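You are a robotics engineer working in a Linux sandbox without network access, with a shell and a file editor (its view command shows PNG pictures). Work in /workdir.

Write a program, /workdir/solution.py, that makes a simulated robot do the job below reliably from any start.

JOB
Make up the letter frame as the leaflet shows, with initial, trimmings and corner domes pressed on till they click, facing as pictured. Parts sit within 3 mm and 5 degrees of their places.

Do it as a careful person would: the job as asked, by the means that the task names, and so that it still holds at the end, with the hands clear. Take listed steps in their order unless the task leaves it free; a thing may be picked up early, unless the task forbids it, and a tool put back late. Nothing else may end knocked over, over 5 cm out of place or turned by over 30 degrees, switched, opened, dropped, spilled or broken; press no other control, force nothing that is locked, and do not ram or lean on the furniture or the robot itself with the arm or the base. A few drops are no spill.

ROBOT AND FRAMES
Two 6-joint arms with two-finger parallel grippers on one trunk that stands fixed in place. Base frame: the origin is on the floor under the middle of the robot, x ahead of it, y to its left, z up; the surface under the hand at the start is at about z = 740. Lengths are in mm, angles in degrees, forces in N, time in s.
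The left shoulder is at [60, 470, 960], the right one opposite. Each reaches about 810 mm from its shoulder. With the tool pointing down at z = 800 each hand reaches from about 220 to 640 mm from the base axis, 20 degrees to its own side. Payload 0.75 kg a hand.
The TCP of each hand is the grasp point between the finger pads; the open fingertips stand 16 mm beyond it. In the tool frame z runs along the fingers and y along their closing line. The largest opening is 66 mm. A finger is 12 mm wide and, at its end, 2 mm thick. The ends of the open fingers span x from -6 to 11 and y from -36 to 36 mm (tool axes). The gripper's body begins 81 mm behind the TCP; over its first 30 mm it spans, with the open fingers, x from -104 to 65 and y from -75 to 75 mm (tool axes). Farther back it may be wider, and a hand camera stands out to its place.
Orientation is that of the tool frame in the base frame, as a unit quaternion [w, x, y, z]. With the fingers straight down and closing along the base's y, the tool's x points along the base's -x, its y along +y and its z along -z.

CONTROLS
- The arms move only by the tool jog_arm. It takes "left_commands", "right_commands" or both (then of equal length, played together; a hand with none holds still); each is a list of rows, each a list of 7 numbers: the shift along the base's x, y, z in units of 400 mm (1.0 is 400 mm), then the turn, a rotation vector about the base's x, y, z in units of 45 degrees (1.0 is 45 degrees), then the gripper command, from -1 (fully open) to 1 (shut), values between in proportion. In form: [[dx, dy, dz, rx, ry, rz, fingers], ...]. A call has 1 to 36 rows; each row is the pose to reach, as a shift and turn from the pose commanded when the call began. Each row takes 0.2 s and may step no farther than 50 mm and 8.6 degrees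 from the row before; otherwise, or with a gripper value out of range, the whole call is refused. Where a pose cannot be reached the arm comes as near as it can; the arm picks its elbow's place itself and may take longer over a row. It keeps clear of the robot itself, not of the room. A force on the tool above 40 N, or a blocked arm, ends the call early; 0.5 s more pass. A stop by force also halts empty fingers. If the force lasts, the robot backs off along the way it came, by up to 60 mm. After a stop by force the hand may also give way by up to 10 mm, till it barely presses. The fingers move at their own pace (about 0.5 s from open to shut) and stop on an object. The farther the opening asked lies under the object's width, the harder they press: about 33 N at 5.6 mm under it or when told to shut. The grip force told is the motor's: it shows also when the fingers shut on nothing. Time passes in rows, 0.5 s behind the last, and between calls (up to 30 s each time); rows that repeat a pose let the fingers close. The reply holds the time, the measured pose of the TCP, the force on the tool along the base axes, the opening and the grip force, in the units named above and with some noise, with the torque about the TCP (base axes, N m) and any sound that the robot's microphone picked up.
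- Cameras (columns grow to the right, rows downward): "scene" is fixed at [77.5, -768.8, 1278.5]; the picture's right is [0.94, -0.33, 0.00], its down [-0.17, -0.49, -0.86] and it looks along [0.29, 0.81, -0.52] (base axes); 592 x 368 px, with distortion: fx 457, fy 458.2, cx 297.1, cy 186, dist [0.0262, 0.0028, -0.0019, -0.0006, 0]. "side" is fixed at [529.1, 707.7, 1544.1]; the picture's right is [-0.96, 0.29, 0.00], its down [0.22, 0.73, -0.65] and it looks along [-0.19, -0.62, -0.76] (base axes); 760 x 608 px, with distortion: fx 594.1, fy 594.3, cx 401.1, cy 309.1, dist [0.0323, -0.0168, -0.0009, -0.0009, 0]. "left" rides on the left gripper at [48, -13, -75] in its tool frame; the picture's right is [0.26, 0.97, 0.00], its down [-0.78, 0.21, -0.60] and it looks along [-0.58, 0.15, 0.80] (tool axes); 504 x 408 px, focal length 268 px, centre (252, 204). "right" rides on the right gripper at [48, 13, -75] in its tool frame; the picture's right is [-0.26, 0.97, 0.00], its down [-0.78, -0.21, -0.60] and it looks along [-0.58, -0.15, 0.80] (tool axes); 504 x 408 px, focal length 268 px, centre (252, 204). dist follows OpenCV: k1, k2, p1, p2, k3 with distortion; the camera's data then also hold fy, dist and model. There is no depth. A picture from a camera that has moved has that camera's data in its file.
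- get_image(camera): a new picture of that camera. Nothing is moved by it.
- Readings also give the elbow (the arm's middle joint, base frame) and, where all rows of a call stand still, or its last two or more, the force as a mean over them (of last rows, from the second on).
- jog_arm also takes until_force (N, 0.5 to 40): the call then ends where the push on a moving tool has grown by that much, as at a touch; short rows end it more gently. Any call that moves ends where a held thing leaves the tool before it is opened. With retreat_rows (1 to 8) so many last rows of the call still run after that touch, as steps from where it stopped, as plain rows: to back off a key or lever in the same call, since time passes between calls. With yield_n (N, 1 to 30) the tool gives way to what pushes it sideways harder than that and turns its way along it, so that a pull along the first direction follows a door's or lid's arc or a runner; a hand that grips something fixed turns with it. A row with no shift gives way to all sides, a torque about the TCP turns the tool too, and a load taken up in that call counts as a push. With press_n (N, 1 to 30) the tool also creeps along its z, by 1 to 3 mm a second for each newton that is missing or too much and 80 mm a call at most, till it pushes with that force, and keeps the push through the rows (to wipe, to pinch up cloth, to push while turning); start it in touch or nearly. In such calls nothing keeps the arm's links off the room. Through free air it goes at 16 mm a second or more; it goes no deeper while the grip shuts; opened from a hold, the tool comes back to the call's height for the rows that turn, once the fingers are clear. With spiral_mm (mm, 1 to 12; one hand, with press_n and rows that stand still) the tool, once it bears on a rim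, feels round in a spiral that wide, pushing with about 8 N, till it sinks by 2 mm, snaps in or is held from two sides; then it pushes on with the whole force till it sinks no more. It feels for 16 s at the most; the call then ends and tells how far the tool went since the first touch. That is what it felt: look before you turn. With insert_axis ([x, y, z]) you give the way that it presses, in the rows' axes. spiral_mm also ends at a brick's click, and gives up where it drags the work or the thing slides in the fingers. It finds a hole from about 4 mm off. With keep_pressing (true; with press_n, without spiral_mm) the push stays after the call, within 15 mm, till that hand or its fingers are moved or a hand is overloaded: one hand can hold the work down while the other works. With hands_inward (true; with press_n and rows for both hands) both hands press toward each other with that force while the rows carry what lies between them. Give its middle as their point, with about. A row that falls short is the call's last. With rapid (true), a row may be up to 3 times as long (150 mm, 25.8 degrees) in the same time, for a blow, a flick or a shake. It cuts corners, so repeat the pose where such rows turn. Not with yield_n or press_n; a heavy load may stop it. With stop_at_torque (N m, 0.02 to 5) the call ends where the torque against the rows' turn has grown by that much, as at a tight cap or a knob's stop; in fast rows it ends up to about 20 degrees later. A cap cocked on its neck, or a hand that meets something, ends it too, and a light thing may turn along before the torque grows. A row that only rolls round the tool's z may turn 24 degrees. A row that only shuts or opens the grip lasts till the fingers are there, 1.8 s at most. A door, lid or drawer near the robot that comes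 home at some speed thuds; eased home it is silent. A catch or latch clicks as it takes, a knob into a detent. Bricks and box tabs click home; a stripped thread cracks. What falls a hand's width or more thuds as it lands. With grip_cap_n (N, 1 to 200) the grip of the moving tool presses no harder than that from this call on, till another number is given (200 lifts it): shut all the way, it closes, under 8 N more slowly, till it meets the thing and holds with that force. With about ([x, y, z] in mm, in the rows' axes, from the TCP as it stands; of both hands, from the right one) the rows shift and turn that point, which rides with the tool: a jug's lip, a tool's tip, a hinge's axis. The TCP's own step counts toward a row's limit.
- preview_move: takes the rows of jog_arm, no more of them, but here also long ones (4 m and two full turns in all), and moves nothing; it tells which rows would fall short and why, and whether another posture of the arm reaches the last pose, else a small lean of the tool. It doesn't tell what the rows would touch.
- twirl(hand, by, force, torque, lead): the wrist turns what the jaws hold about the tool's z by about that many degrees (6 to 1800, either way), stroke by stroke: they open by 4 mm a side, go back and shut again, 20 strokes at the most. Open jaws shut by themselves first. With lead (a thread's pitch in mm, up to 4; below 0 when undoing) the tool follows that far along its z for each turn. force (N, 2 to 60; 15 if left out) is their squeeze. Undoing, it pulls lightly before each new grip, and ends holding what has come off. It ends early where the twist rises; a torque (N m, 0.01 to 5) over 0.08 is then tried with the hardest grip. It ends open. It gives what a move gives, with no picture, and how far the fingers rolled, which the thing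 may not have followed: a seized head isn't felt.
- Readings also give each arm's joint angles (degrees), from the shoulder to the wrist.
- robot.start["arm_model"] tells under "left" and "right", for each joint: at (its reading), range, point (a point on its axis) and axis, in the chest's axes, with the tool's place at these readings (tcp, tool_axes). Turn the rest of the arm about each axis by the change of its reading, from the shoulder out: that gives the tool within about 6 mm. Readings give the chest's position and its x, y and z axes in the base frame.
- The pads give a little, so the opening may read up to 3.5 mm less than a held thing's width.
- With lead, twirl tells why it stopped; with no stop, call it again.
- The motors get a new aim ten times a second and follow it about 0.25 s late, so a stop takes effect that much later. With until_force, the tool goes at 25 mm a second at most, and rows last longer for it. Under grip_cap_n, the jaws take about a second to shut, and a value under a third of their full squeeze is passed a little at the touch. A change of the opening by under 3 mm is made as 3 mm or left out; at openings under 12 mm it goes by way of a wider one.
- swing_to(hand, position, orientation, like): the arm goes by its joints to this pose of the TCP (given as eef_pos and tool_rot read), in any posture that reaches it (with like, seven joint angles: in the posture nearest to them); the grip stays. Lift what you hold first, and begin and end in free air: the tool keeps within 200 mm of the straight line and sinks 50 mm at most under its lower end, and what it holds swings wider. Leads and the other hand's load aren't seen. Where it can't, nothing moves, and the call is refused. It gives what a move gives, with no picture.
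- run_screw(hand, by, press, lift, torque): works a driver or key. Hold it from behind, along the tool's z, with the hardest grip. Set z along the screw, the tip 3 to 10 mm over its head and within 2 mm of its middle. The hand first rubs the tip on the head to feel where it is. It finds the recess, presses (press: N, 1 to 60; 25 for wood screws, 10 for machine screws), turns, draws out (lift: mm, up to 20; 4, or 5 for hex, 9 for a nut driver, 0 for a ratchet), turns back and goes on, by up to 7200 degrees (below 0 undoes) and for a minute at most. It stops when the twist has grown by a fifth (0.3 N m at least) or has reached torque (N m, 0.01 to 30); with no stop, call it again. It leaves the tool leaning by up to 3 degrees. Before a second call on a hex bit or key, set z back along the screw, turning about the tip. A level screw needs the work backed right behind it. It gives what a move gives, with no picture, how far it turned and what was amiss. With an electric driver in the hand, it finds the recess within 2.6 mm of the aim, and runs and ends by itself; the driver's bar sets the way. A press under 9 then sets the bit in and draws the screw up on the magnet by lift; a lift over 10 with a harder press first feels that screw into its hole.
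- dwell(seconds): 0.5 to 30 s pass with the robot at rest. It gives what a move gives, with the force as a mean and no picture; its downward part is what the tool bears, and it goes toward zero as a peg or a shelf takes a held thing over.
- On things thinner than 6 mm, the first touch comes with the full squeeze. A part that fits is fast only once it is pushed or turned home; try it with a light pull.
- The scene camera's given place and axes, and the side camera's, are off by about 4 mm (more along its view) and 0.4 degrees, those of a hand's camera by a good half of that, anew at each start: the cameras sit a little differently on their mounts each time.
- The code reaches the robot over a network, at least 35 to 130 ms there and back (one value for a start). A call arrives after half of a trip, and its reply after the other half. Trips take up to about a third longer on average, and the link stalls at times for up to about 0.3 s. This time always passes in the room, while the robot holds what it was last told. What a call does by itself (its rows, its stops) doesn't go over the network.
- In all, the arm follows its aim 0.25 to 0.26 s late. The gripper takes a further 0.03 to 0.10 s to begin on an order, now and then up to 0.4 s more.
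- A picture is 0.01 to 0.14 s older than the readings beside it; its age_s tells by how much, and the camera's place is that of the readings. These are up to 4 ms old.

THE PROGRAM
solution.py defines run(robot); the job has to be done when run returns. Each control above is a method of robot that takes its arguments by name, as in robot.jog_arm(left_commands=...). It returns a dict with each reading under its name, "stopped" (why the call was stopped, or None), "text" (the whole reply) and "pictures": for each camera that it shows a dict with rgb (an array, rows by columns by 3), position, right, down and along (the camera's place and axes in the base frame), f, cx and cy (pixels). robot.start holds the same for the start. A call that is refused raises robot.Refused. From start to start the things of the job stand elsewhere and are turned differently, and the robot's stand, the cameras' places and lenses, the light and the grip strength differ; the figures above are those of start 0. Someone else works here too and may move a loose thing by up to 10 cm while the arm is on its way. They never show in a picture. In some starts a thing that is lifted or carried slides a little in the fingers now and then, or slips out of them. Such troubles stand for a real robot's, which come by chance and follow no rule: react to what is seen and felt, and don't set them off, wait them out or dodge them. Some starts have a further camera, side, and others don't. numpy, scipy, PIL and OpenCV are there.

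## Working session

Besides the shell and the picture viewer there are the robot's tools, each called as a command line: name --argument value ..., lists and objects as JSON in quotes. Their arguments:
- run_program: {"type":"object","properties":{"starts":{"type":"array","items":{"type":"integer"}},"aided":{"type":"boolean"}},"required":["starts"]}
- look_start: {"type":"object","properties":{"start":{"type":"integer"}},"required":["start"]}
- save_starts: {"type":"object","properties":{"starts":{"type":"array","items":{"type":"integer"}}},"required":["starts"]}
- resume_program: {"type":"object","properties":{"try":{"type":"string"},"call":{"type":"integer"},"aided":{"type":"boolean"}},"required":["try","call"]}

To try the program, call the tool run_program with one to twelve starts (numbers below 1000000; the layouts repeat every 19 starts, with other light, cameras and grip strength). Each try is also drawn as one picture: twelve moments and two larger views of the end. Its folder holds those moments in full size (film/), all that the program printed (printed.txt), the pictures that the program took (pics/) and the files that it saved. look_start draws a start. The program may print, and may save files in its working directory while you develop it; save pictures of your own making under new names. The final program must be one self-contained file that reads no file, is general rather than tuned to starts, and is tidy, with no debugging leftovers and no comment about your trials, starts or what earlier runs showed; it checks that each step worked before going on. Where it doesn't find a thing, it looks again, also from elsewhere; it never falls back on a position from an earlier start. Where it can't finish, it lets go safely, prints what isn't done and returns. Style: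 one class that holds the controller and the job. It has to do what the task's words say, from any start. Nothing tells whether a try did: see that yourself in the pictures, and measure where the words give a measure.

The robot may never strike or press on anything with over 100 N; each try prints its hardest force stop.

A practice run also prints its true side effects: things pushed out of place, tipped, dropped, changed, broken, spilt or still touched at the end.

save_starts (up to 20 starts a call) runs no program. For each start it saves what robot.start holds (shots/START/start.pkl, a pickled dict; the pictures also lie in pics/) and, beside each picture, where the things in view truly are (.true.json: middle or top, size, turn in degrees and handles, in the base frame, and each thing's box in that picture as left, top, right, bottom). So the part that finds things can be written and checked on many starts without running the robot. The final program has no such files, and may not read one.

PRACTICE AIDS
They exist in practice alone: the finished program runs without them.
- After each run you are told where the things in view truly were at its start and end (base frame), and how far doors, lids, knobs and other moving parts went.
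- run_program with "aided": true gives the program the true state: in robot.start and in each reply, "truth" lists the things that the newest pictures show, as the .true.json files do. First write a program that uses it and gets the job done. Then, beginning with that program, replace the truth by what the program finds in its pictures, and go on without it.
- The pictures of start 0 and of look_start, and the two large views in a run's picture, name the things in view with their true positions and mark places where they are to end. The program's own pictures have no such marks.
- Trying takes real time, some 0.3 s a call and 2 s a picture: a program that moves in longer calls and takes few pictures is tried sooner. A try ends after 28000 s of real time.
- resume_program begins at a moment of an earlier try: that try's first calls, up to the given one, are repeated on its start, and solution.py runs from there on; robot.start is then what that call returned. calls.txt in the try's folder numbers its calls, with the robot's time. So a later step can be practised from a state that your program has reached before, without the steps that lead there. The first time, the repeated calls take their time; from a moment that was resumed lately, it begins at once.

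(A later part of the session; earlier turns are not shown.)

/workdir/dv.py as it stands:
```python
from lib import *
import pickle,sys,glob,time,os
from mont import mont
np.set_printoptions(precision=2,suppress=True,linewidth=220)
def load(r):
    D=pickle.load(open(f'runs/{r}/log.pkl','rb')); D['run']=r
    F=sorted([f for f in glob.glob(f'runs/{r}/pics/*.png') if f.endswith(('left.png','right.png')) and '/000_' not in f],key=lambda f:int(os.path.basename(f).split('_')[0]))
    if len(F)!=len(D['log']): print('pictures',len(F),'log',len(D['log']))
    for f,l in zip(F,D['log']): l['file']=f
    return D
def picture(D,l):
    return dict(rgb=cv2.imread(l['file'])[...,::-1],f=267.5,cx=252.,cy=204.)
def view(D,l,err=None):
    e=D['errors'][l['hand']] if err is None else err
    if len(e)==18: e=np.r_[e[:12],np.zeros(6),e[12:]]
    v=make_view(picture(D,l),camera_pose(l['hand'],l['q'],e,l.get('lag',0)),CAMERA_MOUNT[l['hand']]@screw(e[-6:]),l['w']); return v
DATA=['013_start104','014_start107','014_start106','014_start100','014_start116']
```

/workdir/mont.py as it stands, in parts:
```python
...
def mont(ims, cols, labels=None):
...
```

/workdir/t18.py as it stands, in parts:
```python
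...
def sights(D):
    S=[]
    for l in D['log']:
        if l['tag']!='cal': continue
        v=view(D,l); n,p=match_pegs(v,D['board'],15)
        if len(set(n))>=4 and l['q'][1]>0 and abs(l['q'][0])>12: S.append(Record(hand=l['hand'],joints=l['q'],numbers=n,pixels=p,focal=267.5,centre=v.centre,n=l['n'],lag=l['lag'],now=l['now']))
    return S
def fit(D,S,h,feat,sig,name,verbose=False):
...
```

View /workdir/start0/pics/000_side.png

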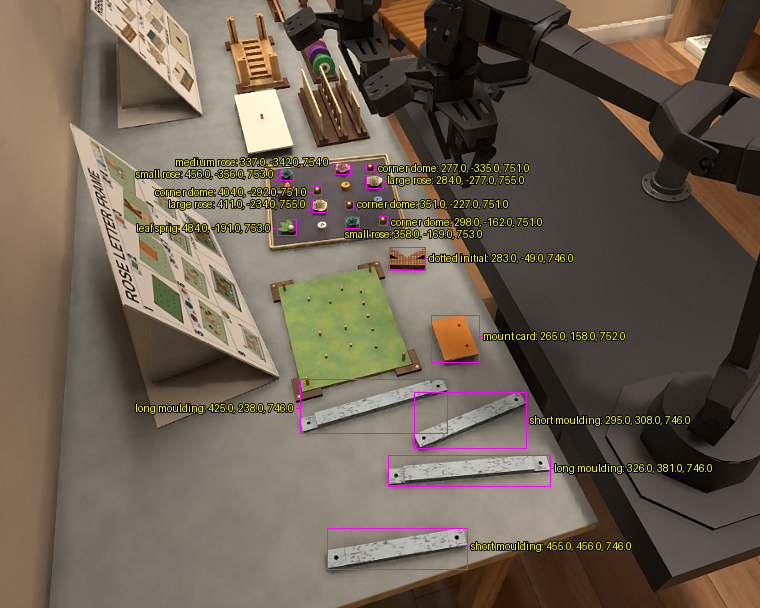

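```bash
cd /workdir; cat src/x0.py; cat src/x1.py; cat src/e10.py; cat mont.py; cat sheet.py; ls v | head -80
```

```text
import numpy as np, cv2, pickle, time
from scipy.spatial.transform import Rotation
np.set_printoptions(precision=2,suppress=True,linewidth=220)
HANDS=('left','right')
SHOULDER={'left':np.array([60.,470,960]),'right':np.array([60.,-470,960])}
SIGNS={'left':np.array([-1,1,1,-1,1,-1]),'right':np.ones(6)}
STIFF=np.array([6,6,7,2,2,2.])*1000
DOWN=np.diag([-1.,1,-1]); UP=np.array([0,0,1.])
CAMP={'left':np.array([48,-13,-75.]),'right':np.array([48,13,-75.])}
CAMR={'left':np.array([[.2588,.9659,0],[-.7768,.2081,-.5944],[-.5741,.1538,.8042]]).T,'right':np.array([[-.2588,.9659,0],[-.7768,-.2081,-.5944],[-.5741,-.1538,.8042]]).T}
def rz(a): c,s=np.cos(np.radians(a)),np.sin(np.radians(a)); return np.array([[c,-s,0],[s,c,0],[0,0,1]])
def ry(a): c,s=np.cos(np.radians(a)),np.sin(np.radians(a)); return np.array([[c,0,s],[0,1,0],[-s,0,c]])
def rot(v): return cv2.Rodrigues(np.radians(np.array(v,float)))[0]
def rotvec(R): return Rotation.from_matrix(R).as_rotvec(degrees=True)
def aimed(heading,tilt): return rz(heading)@ry(-tilt)@DOWN
def fk(h,q):
    A=rz(q[0]); U=A@ry(q[1]); F=U@ry(q[2]); R=F@rz(q[3])@ry(q[4])@rz(q[5])
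    return SHOULDER[h]+U@[59.55,0,300]+300*F[:,2]+199.7*R[:,2],R
def jac(h,q,pt=(0,0,0)):
    A=rz(q[0]); U=A@ry(q[1]); e=SHOULDER[h]+U@[59.55,0,300]; F=U@ry(q[2]); w=e+300*F[:,2]; G=F@rz(q[3]); R=G@ry(q[4])@rz(q[5]); p=w+199.7*R[:,2]+R@pt
    ax=np.array([A[:,2],A[:,1],A[:,1],F[:,2],G[:,1],R[:,2]]); o=np.array([SHOULDER[h],SHOULDER[h],e,w,w,w])
    return np.vstack([np.cross(ax,p-o).T,ax.T])
def ik(h,p,R):
    w=p-199.7*R[:,2]-SHOULDER[h]; r=np.hypot(w[0],w[1]); a,b=np.hypot(300,59.55),300.; D=min(np.hypot(r,w[2]),a+b-1e-3)
    psi=np.degrees(np.arctan2(w[1],w[0])); th=np.arctan2(r,w[2])
    q1=np.degrees(th-np.arccos((a*a+D*D-b*b)/(2*a*D))-np.arctan2(59.55,300)); fo=np.degrees(th+np.arccos((b*b+D*D-a*a)/(2*b*D)))
    M=(rz(psi)@ry(fo)).T@R
    return np.r_[psi,q1,fo-q1,np.degrees([np.arctan2(M[1,2],M[0,2]),np.arccos(np.clip(M[2,2],-1,1)),np.arctan2(M[2,1],-M[2,0])])]
class Core:
    def __init__(s,robot):
        s.robot=robot; s.now=robot.start; s.cal={h:np.zeros(18) for h in HANDS}; s.aim={}; s.jaw={h:-1. for h in HANDS}; s.log=[]; s.n=0
        s.side={h:np.zeros(6) for h in HANDS}; s.verbose=False
    def read(s,h):
        d=s.now; q0=np.array(d[h+'_joint angles'])[[0,1,3,4,5,6]]*SIGNS[h]; p,R=fk(h,q0); J=jac(h,q0)
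        Rr=Rotation.from_quat(np.roll(d[h+'_tool_rot'],-1)).as_matrix()
        A=np.vstack([np.radians(J[:3])/.07,J[3:]/.08,np.eye(6)/.05]); b=np.r_[(d[h+'_eef_pos']-p)/.07,rotvec(Rr@R.T)/.08,np.zeros(6)]
        return q0+np.linalg.lstsq(A,b,rcond=None)[0]
    def err(s,h,q): x=s.cal[h]; return x[:6]+x[12:18]*jac(h,q)[2]/1000
    def pose(s,h): q=s.read(h); return fk(h,q+s.err(h,q))
    def solve(s,h,p,R): q=ik(h,p,R); return q-s.err(h,q)
    def swing(s,h,q):
        p,R=fk(h,q); s.now=s.robot.swing_to(hand=h,position=p.tolist(),orientation=np.roll(Rotation.from_matrix(R).as_quat(),1).tolist()); s.aim[h]=np.array(q,float); s.n+=1
    def play(s,h,qs,width=None,step=45,**kw):
        if width is not None: s.jaw[h]=float(np.clip(1-width/33,-1,1))
        Q=[]; a=s.aim[h]
        for q in qs:
            (pa,Ra),(pb,Rb)=fk(h,a),fk(h,q); n=int(max(np.linalg.norm(pa-pb)/step*1.1,np.linalg.norm(rotvec(Ra@Rb.T))/7,abs(q-a).max()/7))+1
            Q+=[a+(q-a)*(i+1)/n for i in range(n)]; a=q
        for i in range(0,len(Q),36):
            p0,R0=fk(h,s.aim[h]); rows=[]
            for q in Q[i:i+36]:
                p,R=fk(h,q); rows.append([*((p-p0)/400).tolist(),*(rotvec(R@R0.T)/45).tolist(),s.jaw[h]])
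            s.now=s.robot.jog_arm(**{h+'_commands':rows},**kw); s.aim[h]=q.copy(); s.n+=1
            t=s.now['text']
            if s.now['stopped']: print('STOP',s.now['stopped']); s.aim[h]=s.read(h); return
            for ln in t.split('\n'):
                if not ln.startswith(('left','right','chest','time_s','stops so','stopped in')): print('   >>',ln)
    def band(s,h,q):
        r=abs(jac(h,q)[2,1]); w=np.array([.17,.3+.0016*r,.3,.22,.22,.22])
        return np.array([0,-.45-w[1],-.25,-.03,-.17,-.03]),w
    def nudge(s,h,dq,hold=1,**kw):
        side=np.sign(dq); w=s.band(h,s.aim[h])[1]
        s.play(h,[s.aim[h]+dq+(side-s.side[h])*w]*(1+hold),**kw); s.side[h]=side
    def line(s,h,p,R,width=None,step=30,hold=1):
        p0,R0=s.pose(h); v=rotvec(R@R0.T); n=int(max(np.linalg.norm(p-p0)/step,np.linalg.norm(v)/6))+1; q=s.read(h); Q=[]
        for i in range(1,n+1):
            t=s.solve(h,p0+(p-p0)*i/n,rot(v*i/n)@R0); side=np.clip((t-q)*n/.1,-1,1); mid,w=s.band(h,t)
            if i==1: Q.append(q+mid+side*w)
            Q.append(t+mid+side*w); q=t
        s.play(h,Q+[Q[-1]]*hold,width); s.side[h]=side
    def settle(s,h,p,R,pt,tol=.4,tries=10,free=True):
        """bring tool point pt on to the shoulder's arc through p"""
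        for k in range(tries+1):
            q=s.read(h); pp,RR=s.pose(h); J=np.radians(jac(h,q,pt)[:3]); e=p-pp-RR@pt
            d=np.linalg.solve(J[:,:3],e); lat=e-J[:,1]*e[2]/J[2,1]
            if s.verbose: print('      it',k,lat[:2],round(e[2],2),s.aim[h]-q,q)
            if k==tries or (np.linalg.norm(lat)<tol and (free or abs(e[2])<.7)): return k,lat,round(e[2],2)
            dq=np.zeros(6); dq[:3]=d
            for j in(0,2):
                c=J[:,j]-J[:,1]*J[2,j]/J[2,1]
                if np.linalg.norm(c*dq[j])<tol*.6: dq[j]=0
            dq[1]=(e[2]-J[2,2]*dq[2])/J[2,1]
            if free:
                room=-(e[2]-J[2,2]*dq[2]); dq[1]=0 if room>free else (e[2]+free+1.5-J[2,2]*dq[2])/J[2,1]
            elif abs(dq[1]*J[2,1])<.5: dq[1]=0
            s.nudge(h,dq*.85)
    def pic(s,h,name):
        r=s.robot.get_image(camera=h); s.n+=1
        s.log.append(dict(name=name,h=h,pic=r['pictures'][h],last={k:v for k,v in s.now.items() if k!='pictures'},q=s.read(h) if h in HANDS else None,cal=s.cal.get(h),truth=r.get('truth')))
        return r['pictures'][h]
    def save(s): pickle.dump(s.log,open('log.pkl','wb'))
    def show(s,h,pt,ref,tag=''):
        p,R=s.pose(h); print(s.n,tag,'d',p+R@pt-ref,'e',s.aim[h]-s.read(h),'F',np.array(s.now.get(h+'_mean force',s.now[h+'_ft_force'])),'w',s.now[h+'_gripper_width'],'tilt',round(np.degrees(np.arccos(-R[2,2])),1))
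CAL0={'right':np.array([.56,.6,-.68,-1.59,.76,-.71,-.21,.05,.01,-.38,-1.34,-.47,0,.51,-.88,-.69,-.47,0]),'left':np.array([-.16,.22,-.07,.42,.39,.08,-.24,-.13,-.01,-.66,.8,2.32,0,.26,-.11,-1.06,-.84,0])}
def Bw(u,v,z): return np.array([436.56+v,69.8-u,746.8+z])
def cs(t): return np.cos(np.radians(t)),np.sin(np.radians(t))
class X(Core):
    G=np.array([4,0,12.])
    def truth(s,h,name,near):
        s.pic(h,'look'); T=[t for t in s.log.pop()['truth'] if t['name']==name]
        return min(T,key=lambda t:np.linalg.norm(np.array(t['centre'][:2])-near[:2])) if T else None
    def tr(s,name,p):
        T=[t for t in s.log[-1]['truth'] if t['name']==name]
        if T: t=min(T,key=lambda t:np.linalg.norm(np.array(t['centre'])-p)); print('truth',t['centre'],t['yaw'],t['tilt'],t['foot_top_z'])
        else: print()
    def probe(s,h,name,O,heading,t,clear,wopen,off=0):
        R=aimed(heading,t); c,n=cs(t); at=np.array(O)+(clear+4.5*c+4.2*n)*UP+rz(heading)@[off,0,0]
        s.play(h,[s.solve(h,at+50*UP-R@s.G,R)],width=wopen); s.line(h,at+30*UP-R@s.G,R); s.line(h,at+4*UP-R@s.G,R,step=8); s.settle(h,at,R,s.G,.6,free=False)
        s.play(h,[s.aim[h]]*6,width=0); s.show(h,s.G,at,f'probe {name} {heading} {t} {off}'); s.pic(h,f'{name} probe {heading} {t} {off}'); s.tr(name,at)
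        s.play(h,[s.aim[h]]*4,width=wopen); s.line(h,at+35*UP-R@s.G,R,step=8)
    def pick(s,h,name,O,heading,t,clear,wopen,off=(0,0),cap=200,yaw=0):
        R=aimed(heading,t); c,n=cs(t); zG=clear+4.5*c+4.2*n; O=np.array(O,float)
        def at(): return O+zG*UP+rz(yaw)@[*off,0]
        s.play(h,[s.solve(h,at()+70*UP-R@s.G,R)],width=wopen)
        for z in(35,30):
            s.line(h,at()+z*UP-R@s.G,R); T=s.truth(h,name,O)
            if T is not None:
                if np.linalg.norm(O[:2]-T['centre'][:2])>8: print('moved',T)
                if name!='leaf sprig': O[:2]=T['centre'][:2]
                pass
        s.pic(h,name+' above'); s.line(h,at()+4*UP-R@s.G,R,step=8)
        print(name,s.settle(h,at(),R,s.G,.6,free=False)); s.pic(h,name+' at')
        s.play(h,[s.aim[h]]*7,width=0,grip_cap_n=cap); s.show(h,s.G,at(),'shut'); s.pic(h,name+' shut')
        pp,RR=s.pose(h); s.pt=RR.T@(O-pp); s.Rh=RR.T@rz(yaw); print('pt',s.pt)
        s.line(h,pp+12*UP,RR,step=4); s.line(h,pp+55*UP,RR); s.pic(h,name+' lift'); pp,RR=s.pose(h); print('held',pp+RR@s.pt,end=' '); s.tr(name,pp)
        s.R=RR
    def peck(s,h,P,top,R,d):
        pt=s.pt; rad=rz(s.aim[h][0]); T=P+rad@[*d,0]+top*UP
        s.line(h,T+9*UP-R@pt,R,step=4); s.line(h,T+5*UP+rad@[1.5,0,0]-R@pt,R,step=4)
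        k=s.settle(h,T,R,pt,.4,free=2.)
        q=s.read(h); J=np.radians(jac(h,q,pt)[:3]); pp,RR=s.pose(h); dz=T[2]-.5-(pp+RR@pt)[2]
        s.nudge(h,np.array([0,dz/J[2,1],0,0,0,0])); a=s.aim[h]; o=f'{s.n} off {d} it {k[0]}'
        def st(): pp,RR=s.pose(h); return f" | {rad.T@(pp+RR@pt-P)} Fz {s.now[h+'_ft_force'][2]}"
        o+=st(); ff=jac(h,q,pt)[:3].T@-UP/STIFF
        s.play(h,[a+ff*f for f in(1.5,3,3)]); print(o+st()); return a,ff
    def press(s,h,P,name,top=45):
        pp,RR=s.pose(h); z=(pp+RR@s.pt-P)[2]; q=s.read(h); a=s.aim[h].copy(); ff=jac(h,q,s.pt)[:3].T@-UP/STIFF; f=0
        while f<top and not s.now['stopped'] and s.now[h+'_ft_force'][2]<29:
            f+=5; s.play(h,[a+ff*f]*2); s.show(h,s.pt,P,f'F{f}')
            if 'snap' in s.now['text']: break
        s.pic(h,name+' pressed')
        s.play(h,[a+ff*f*k for k in(.6,.3,0)]+[a-3*ff]*2); s.show(h,s.pt,P,'relax')
    def leave(s,h,w,name):
        s.play(h,[s.aim[h]]*4,width=w); pp,RR=s.pose(h); s.line(h,pp+25*UP,RR,step=6); s.pic(h,name+' after');s.tr(name,pp); s.line(h,pp+70*UP,RR)
    def place(s,h,P,top,turn,name,w,offs=(),force=45):
        R=rz(turn)@s.Rh.T; s.play(h,[s.solve(h,P+60*UP-R@s.pt,R)]); s.line(h,P+(top+14)*UP-R@s.pt,R); s.pic(h,name+' hover'); Z=[]
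        for d in offs:
            a,ff=s.peck(h,P,top,R,d); pp,RR=s.pose(h); Z.append((pp+RR@s.pt-P)[2]); s.play(h,[a])
        s.peck(h,P,top,R,offs[int(np.argmin(Z))] if Z else (0,0)); s.pic(h,name+' on'); s.press(h,P,name,force); s.leave(h,w,name)
CROSS=[(0,0),(1,0),(-1,0),(0,1),(0,-1),(2,0),(-2,0),(0,2),(0,-2),(3,0),(-3,0),(0,3),(0,-3)]
def run(robot):
    b=Dev(robot)
    try:
        b.tag='cal'; b.prepare(); b.report()
        rng=np.random.default_rng(int(abs(b.board[0,3]*1000)))
        T={}
        def add():
            for t in b.truth or []: T[(t['name'],round(t['centre'][0]/10),round(t['centre'][1]/10))]=t
        b.truth=robot.start['truth']; add(); cx,cy=b.board[:2,3]
        for h,x,y in(('left',-110,330),('left',-20,330),('left',-170,120),('left',-200,-40),('right',-210,-60),('right',-150,-290),('right',-50,-290)):
            b.tag='survey'; b.travel(h,shift(max(cx+x,260),cy+y,900)@pointing(-15*SIDE[h],0)); b.look(h); add()
            if (h,y)==('left',-40): b.park(h)
        D=[t for t in T.values() if t['name']=='corner dome']; yaw=D[0]['yaw']; c=np.mean([t['centre'] for t in D],0)
        tray=flat(c[0],c[1],744,yaw)@inverse(flat(332.5,-254,744,-97)); print(len(D),c,yaw)
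        b.right_limit=min(t['centre'][1] for t in T.values())-60
        P=dict(large0=(411,-234),large1=(284,-277),small0=(358,-169),small1=(456,-356),medium=(337,-342),medium2=(337,-342),sprig=(480,-188),sprig2=(480,-188),fly=(462,-298),fly2=(462,-298),white=(417,-177),blue=(291,-219),yellow=(343,-284))
        for name,p in P.items():
            p=moved(tray,np.array([[*p,744.]]))[0]; k=0; a0=rng.uniform(0,360)
            n=2 if name in('white','blue','yellow') else 4
            for i in range(n):
                for tr in range(40):
                    hd=wrapped(a0+360/n*i+rng.normal()*(10+3*tr)); t=rng.choice([0,0,10,20,30,40]); back=rng.uniform(-12,5)
                    pose=shift(*p)@shift(z=30+tip_drop(t))@turn(2,hd)@shift(x=back-t*.3)@pointing(0,t); W=moved(pose,hand_points('right',66))
                    if strain(backward('right',pose))<3 and b.past_leaflet(W).max()<25 and (W[:,2]>b.floor_for_travel(W)-22).all(): break
                else: continue
                b.tag=name; b.travel('right',pose,66); b.look('right')
        b.park('right')
    except Exception: traceback.print_exc()
    finally: b.save()
import cv2, numpy as np
def mont(ims, cols, labels=None):
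    h=max(i.shape[0] for i in ims); w=max(i.shape[1] for i in ims)
    rows=(len(ims)+cols-1)//cols
    M=np.zeros((rows*h,cols*w,3),np.uint8)
    for k,i in enumerate(ims):
        i=i.copy()
        if i.ndim==2: i=cv2.cvtColor(i,cv2.COLOR_GRAY2BGR)
        if labels: cv2.putText(i,str(labels[k]),(4,16),0,0.55,(0,255,255),2)
        M[k//cols*h:k//cols*h+i.shape[0],k%cols*w:k%cols*w+i.shape[1]]=i
    return M
import sys,pickle,cv2,numpy as np
from mont import *
def crop(l,box=(132,40,372,240),s=2,gam=.75):
    x0,y0,x1,y1=box; im=(255*(l['pic']['rgb'][y0:y1,x0:x1][::-1,::-1,::-1]/255)**gam).astype(np.uint8)
    return cv2.resize(im,None,fx=s,fy=s,interpolation=cv2.INTER_CUBIC)
if __name__=='__main__':
    L=pickle.load(open(f'runs/{sys.argv[1]}/log.pkl','rb'))
    if len(sys.argv)>2: L=[l for l in L if any(k in l['name'] for k in sys.argv[2].split(','))]
    cv2.imwrite('v/a.png',mont([crop(l) for l in L],4,[l['name'] for l in L]))
a.png
b.png
leaf_top.png
sc_a.png
sc_b.png
```

View /workdir/v/leaf_top.png

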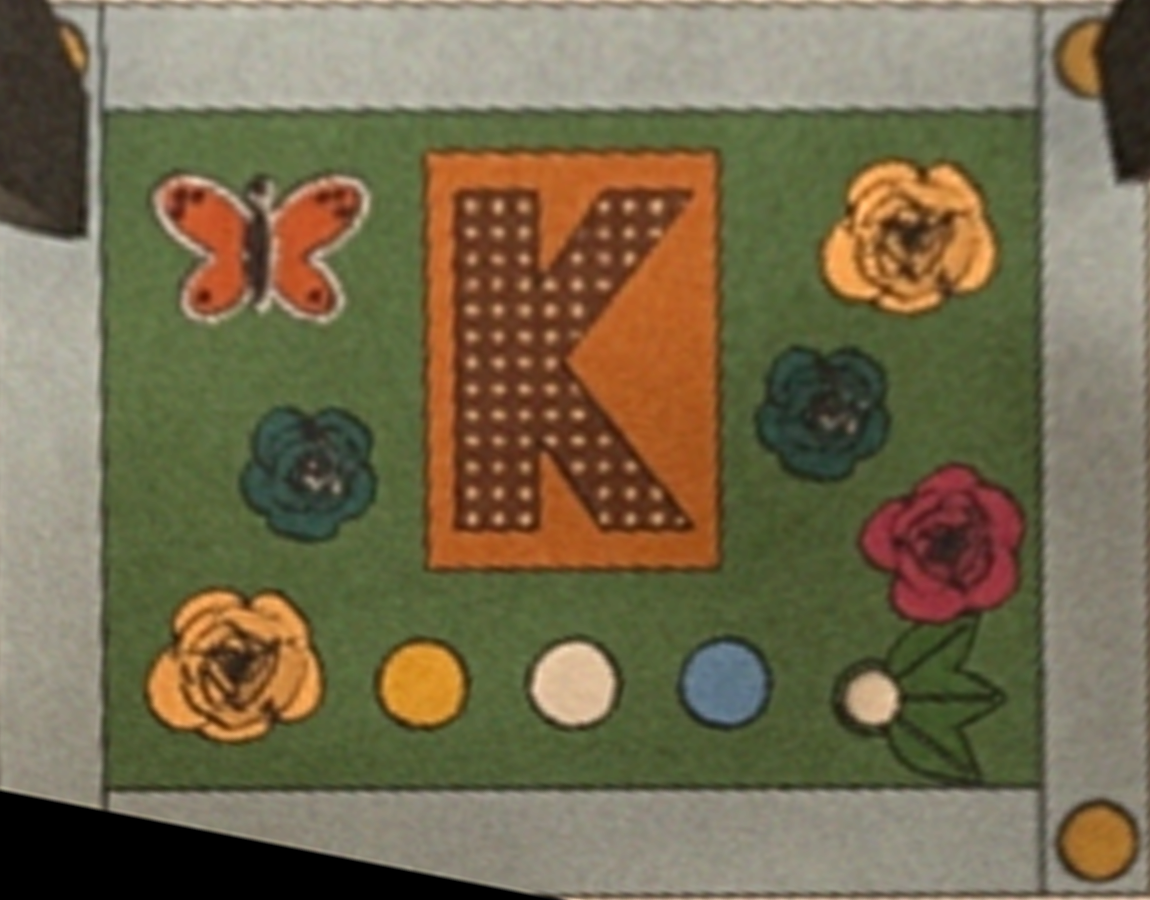

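```bash
cd /workdir; cat > t19.py <<'EOF'
from dv import *
D=load(sys.argv[1]); tags=sys.argv[2].split(',')
L=[l for l in D['log'] if any(l['tag'].startswith(t) for t in tags)]
ims=[cv2.imread(l['file'])[::-1,::-1] for l in L]
cv2.imwrite('v/a.png',mont(ims,4,[f"{l['tag']} {l['n']}" for l in L]))
for l in L[:1]: print(l['truth'])
EOF
python t19.py 013_start104 survey
```

```text
[{'name': 'long moulding', 'centre': [411.0, 249.0, 746.0], 'size': [230.0, 22.0, 12.0], 'yaw': 1.0, 'tilt': 0, 'foot_top_z': [740.0, 752.0]}, {'name': 'short moulding', 'centre': [473.0, 297.0, 746.0], 'size': [180.0, 22.0, 12.0], 'yaw': -2.0, 'tilt': 0, 'foot_top_z': [740.0, 752.0]}, {'name': 'long moulding', 'centre': [425.0, 364.0, 746.0], 'size': [230.0, 22.0, 12.0], 'yaw': -1.0, 'tilt': 0, 'foot_top_z': [740.0, 752.0]}, {'name': 'short moulding', 'centre': [381.0, 422.0, 746.0], 'size': [180.0, 22.0, 12.0], 'yaw': -170.0, 'tilt': 0, 'foot_top_z': [740.0, 752.0]}, {'name': 'mount card', 'centre': [320.0, 88.0, 752.0], 'size': [58.0, 84.0, 4.0], 'yaw': -6.0, 'tilt': 0, 'foot_top_z': [750.0, 754.0]}, {'name': 'dotted initial', 'centre': [291.0, -14.0, 746.0], 'size': [47.0, 68.0, 12.0], 'yaw': 11.0, 'tilt': 0, 'foot_top_z': [740.0, 752.0]}, {'name': 'corner dome', 'centre': [339.0, -147.0, 751.0], 'size': [16.0, 16.0, 13.0], 'yaw': -101.0, 'tilt': 0, 'foot_top_z': [744.0, 757.0]}, {'name': 'corner dome', 'centre': [306.0, -318.0, 751.0], 'size': [16.0, 16.0, 13.0], 'yaw': -101.0, 'tilt': 0, 'foot_top_z': [744.0, 757.0]}, {'name': 'corner dome', 'centre': [387.0, -215.0, 751.0], 'size': [16.0, 16.0, 13.0], 'yaw': -101.0, 'tilt': 0, 'foot_top_z': [744.0, 757.0]}, {'name': 'corner dome', 'centre': [435.0, -283.0, 751.0], 'size': [16.0, 16.0, 13.0], 'yaw': -101.0, 'tilt': 0, 'foot_top_z': [744.0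, 757.0]}, {'name': 'large rose', 'centre': [446.0, -226.0, 755.0], 'size': [29.0, 29.0, 21.0], 'yaw': -101.0, 'tilt': 0, 'foot_top_z': [744.0, 765.0]}, {'name': 'large rose', 'centre': [317.0, -261.0, 755.0], 'size': [29.0, 29.0, 21.0], 'yaw': -31.0, 'tilt': 0, 'foot_top_z': [744.0, 765.0]}, {'name': 'small rose', 'centre': [398.0, -158.0, 753.0], 'size': [23.0, 23.0, 19.0], 'yaw': -71.0, 'tilt': 0, 'foot_top_z': [744.0, 762.0]}, {'name': 'small rose', 'centre': [483.0, -351.0, 753.0], 'size': [23.0, 23.0, 19.0], 'yaw': 39.0, 'tilt': 0, 'foot_top_z': [744.0, 762.0]}, {'name': 'medium rose', 'centre': [365.0, -329.0, 754.0], 'size': [26.0, 26.0, 20.0], 'yaw': -91.0, 'tilt': 0, 'foot_top_z': [744.0, 764.0]}, {'name': 'leaf sprig', 'centre': [522.0, -188.0, 753.0], 'size': [34.0, 34.0, 18.0], 'yaw': -51.0, 'tilt': 0, 'foot_top_z': [744.0, 762.0]}]
```

View /workdir/v/a.png

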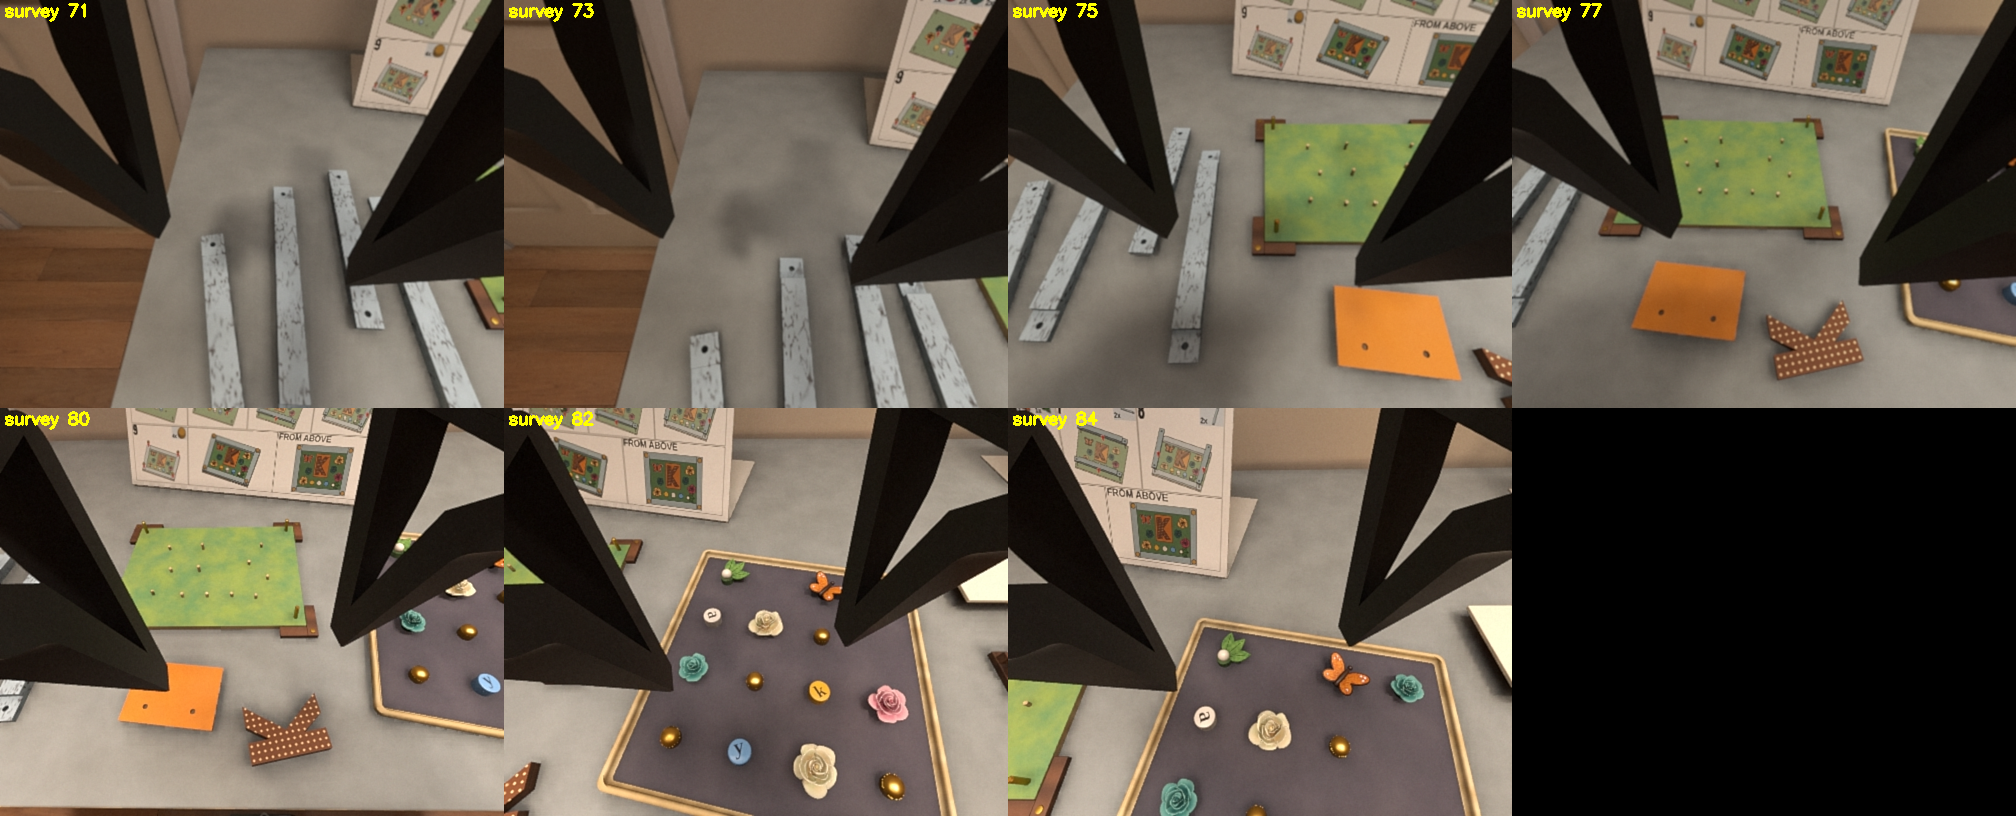

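```bash
cd /workdir; cat > t19.py <<'EOF'
from dv import *
D=load(sys.argv[1]); tags=sys.argv[2].split(',')
L=[l for l in D['log'] if any(l['tag'].startswith(t) for t in tags)]
ims=[cv2.resize(cv2.imread(l['file'])[40:220,162:342][::-1,::-1],None,fx=1.4,fy=1.4,interpolation=cv2.INTER_CUBIC) for l in L]
cv2.imwrite('v/a.png',mont(ims,8,[f"{l['tag']} {l['n']}" for l in L]))
EOF
python t19.py 013_start104 large,small,medium,sprig,fly,white,blue,yellow
```

```text
(no output)
```

View /workdir/v/a.png

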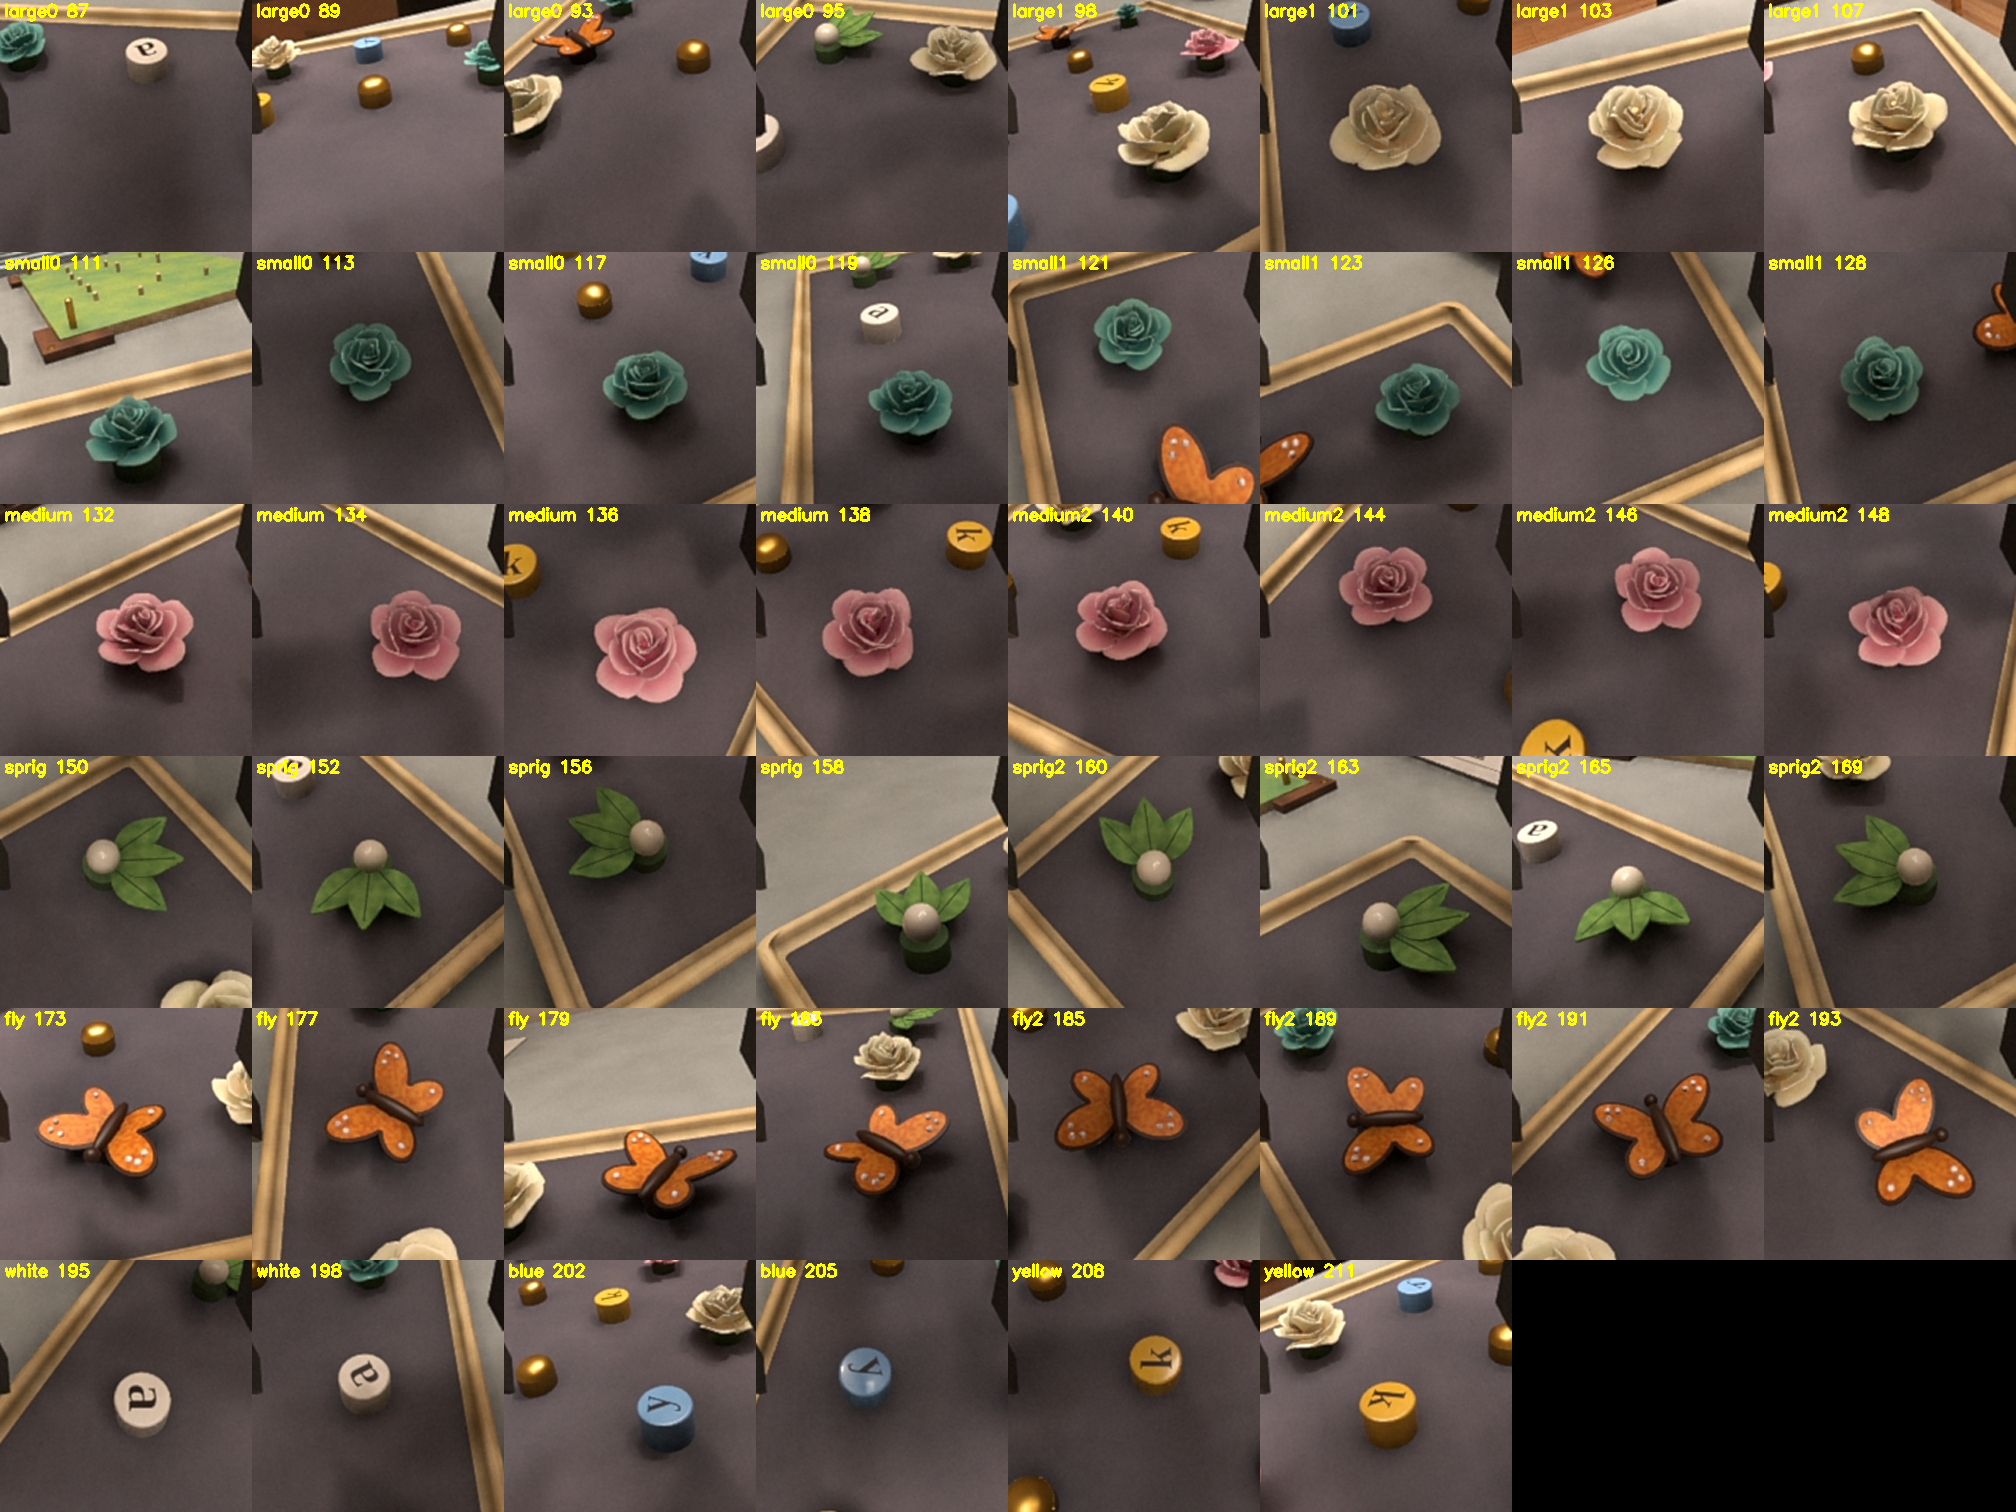

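```bash
cd /workdir; cat t18.py; python - <<'EOF'
import pickle
D=pickle.load(open('runs/017_start116/log.pkl','rb')); print(D.keys(), len(D['sight']), vars(D['sight'][0]).keys())
D=pickle.load(open('runs/014_start116/log.pkl','rb')); print(D.keys(), len(D['sight']), vars(D['sight'][0]).keys())
EOF
```

```text
from dv import *
def sights(D):
    S=[]
    for l in D['log']:
        if l['tag']!='cal': continue
        v=view(D,l); n,p=match_pegs(v,D['board'],15)
        if len(set(n))>=4 and l['q'][1]>0 and abs(l['q'][0])>12: S.append(Record(hand=l['hand'],joints=l['q'],numbers=n,pixels=p,focal=267.5,centre=v.centre,n=l['n'],lag=l['lag'],now=l['now']))
    return S
def fit(D,S,h,feat,sig,name,verbose=False):
    S=[s for s in S if s.hand==h]; Q=np.array([s.joints for s in S]); L=np.array([s.lag for s in S]); G=jacobian(h,Q)[:,2]
    F=np.array([np.ones_like(Q)]+feat(Q,L,G,S)); sg=np.r_[np.repeat([3]+sig,6),2.2,2.2,5,.3,.3,.3]; k=len(F)*6
    b=np.r_[D['board'][:2,3],748,yaw_of(D['board'])]
    def res(x,split=False):
        e=x[:-4]*sg; TT=forward(h,Q+(F*e[:k].reshape(-1,1,6)).sum(0))@CAMERA_MOUNT[h]@screw(e[k:]); W=moved(flat(*(b+x[-4:]*[3,3,.5,.5])),PEGS)
        r=[(project(Record(pose=T,**vars(s)),W[s.numbers])-s.pixels).ravel() for T,s in zip(TT,S)]
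        if split: return r
        r=np.concatenate(r)/.25
        return np.r_[np.sign(r)*np.sqrt(2*(np.sqrt(1+r*r)-1)+1e-12),x]
    r=least_squares(res,np.zeros(len(sg)+4),max_nfev=40); e=r.x[:-4]*sg; R=res(r.x,True)
    print(f'{name:14s} cost {r.cost:.0f} rms {np.sqrt(np.mean(np.concatenate(R)**2)):.2f} n {len(np.concatenate(R))}',e[6:k])
    if verbose:
        for s,a,g in zip(S,R,G): print('   ',s.n,s.joints.round(),a.reshape(-1,2).mean(0),a.reshape(-1,2).std(0),'lag',s.lag,g[3:5].round())
if __name__=='__main__':
  for r,h in(('017_start116','right'),('017_start116','left'),('017_start104','right'),('017_start104','left')):
    D=load(r); S=sights(D); print(r,h)
    fit(D,S,h,lambda Q,L,G,S:[G/1000],[3],'base')
    fit(D,S,h,lambda Q,L,G,S:[G/1000,L],[3,.15],'lag',r[-3:]=='116' and h=='right')
    fit(D,S,h,lambda Q,L,G,S:[G/1000,np.tanh((L-.002*G*[0,3,1,1,1,0])/.1)],[3,.3],'play-')
    fit(D,S,h,lambda Q,L,G,S:[G/1000,np.sin(np.radians(Q)),np.cos(np.radians(Q))],[3,1,1],'ecc')
    fit(D,S,h,lambda Q,L,G,S:[G/1000,Q/57],[3,1],'gain')
dict_keys(['log', 'errors', 'board', 'sight', 'start']) 40 dict_keys(['hand', 'joints', 'lag', 'numbers', 'pixels', 'focal', 'centre'])
dict_keys(['log', 'errors', 'board', 'sight', 'start']) 20 dict_keys(['hand', 'joints', 'numbers', 'pixels', 'focal', 'centre'])
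```

```bash
cd /workdir; cat > t20.py <<'EOF'
from t18 import *
sn=lambda Q,k=1:np.sin(np.radians(k*Q)); cs=lambda Q,k=1:np.cos(np.radians(k*Q))
for r,h in(('017_start116','right'),('017_start116','left'),('017_start104','right')):
    D=load(r); S=sights(D); print(r,h)
    fit(D,S,h,lambda Q,L,G,S:[G/1000,sn(Q),cs(Q)],[3,1,1],'ecc')
    fit(D,S,h,lambda Q,L,G,S:[G/1000,sn(Q),cs(Q),sn(Q,2),cs(Q,2)],[3,.6,.6,.3,.3],'ecc2')
EOF
timeout 500 python t20.py
```

```text
017_start116 right
ecc            cost 425 rms 0.59 n 374 [-0.    1.57 -3.81 -0.13 -1.14 -0.    0.49  0.72 -0.62 -0.42  0.2  -0.12  0.26 -0.23 -0.78  0.37 -0.76  0.02]
ecc2           cost 379 rms 0.55 n 374 [ 0.    0.24 -1.68 -0.24 -2.62  0.    0.13  0.14 -0.96  0.45  1.03 -0.18  0.03 -0.31  0.11 -0.06 -1.25  0.    0.18 -0.08 -0.28 -0.53  0.13  0.06 -0.03 -0.06 -0.47  0.08  0.47 -0.  ]
017_start116 left
ecc            cost 190 rms 0.37 n 318 [ 0.    0.67 -0.74  0.03  0.8   0.    0.31  0.15  0.04  0.08 -0.12  0.04 -0.29  0.07  0.05  0.03  0.01  0.02]
ecc2           cost 172 rms 0.34 n 318 [-0.    0.59 -0.66 -0.11  0.28  0.    0.33  0.13 -0.75 -0.09 -0.09  0.04  0.07 -0.06 -0.28  0.22 -0.4  -0.04  0.05  0.1   0.16  0.1   0.14 -0.02 -0.12  0.01 -0.18 -0.07  0.15  0.09]
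017_start104 right
ecc            cost 124 rms 0.27 n 322 [ 0.   -0.16  0.19 -0.22 -0.4  -0.    0.08  0.58 -0.27 -0.02  0.16 -0.   -0.11  0.48 -0.22  0.08  0.05 -0.02]
ecc2           cost 105 rms 0.24 n 322 [-0.   -0.35  0.19 -0.73  0.03  0.    0.05 -0.03 -0.39 -0.21  0.3  -0.01 -0.06  0.07  0.13 -0.61 -0.65  0.07 -0.01  0.03 -0.1   0.19  0.23  0.05 -0.05 -0.01 -0.15  0.19  0.32 -0.07]
```

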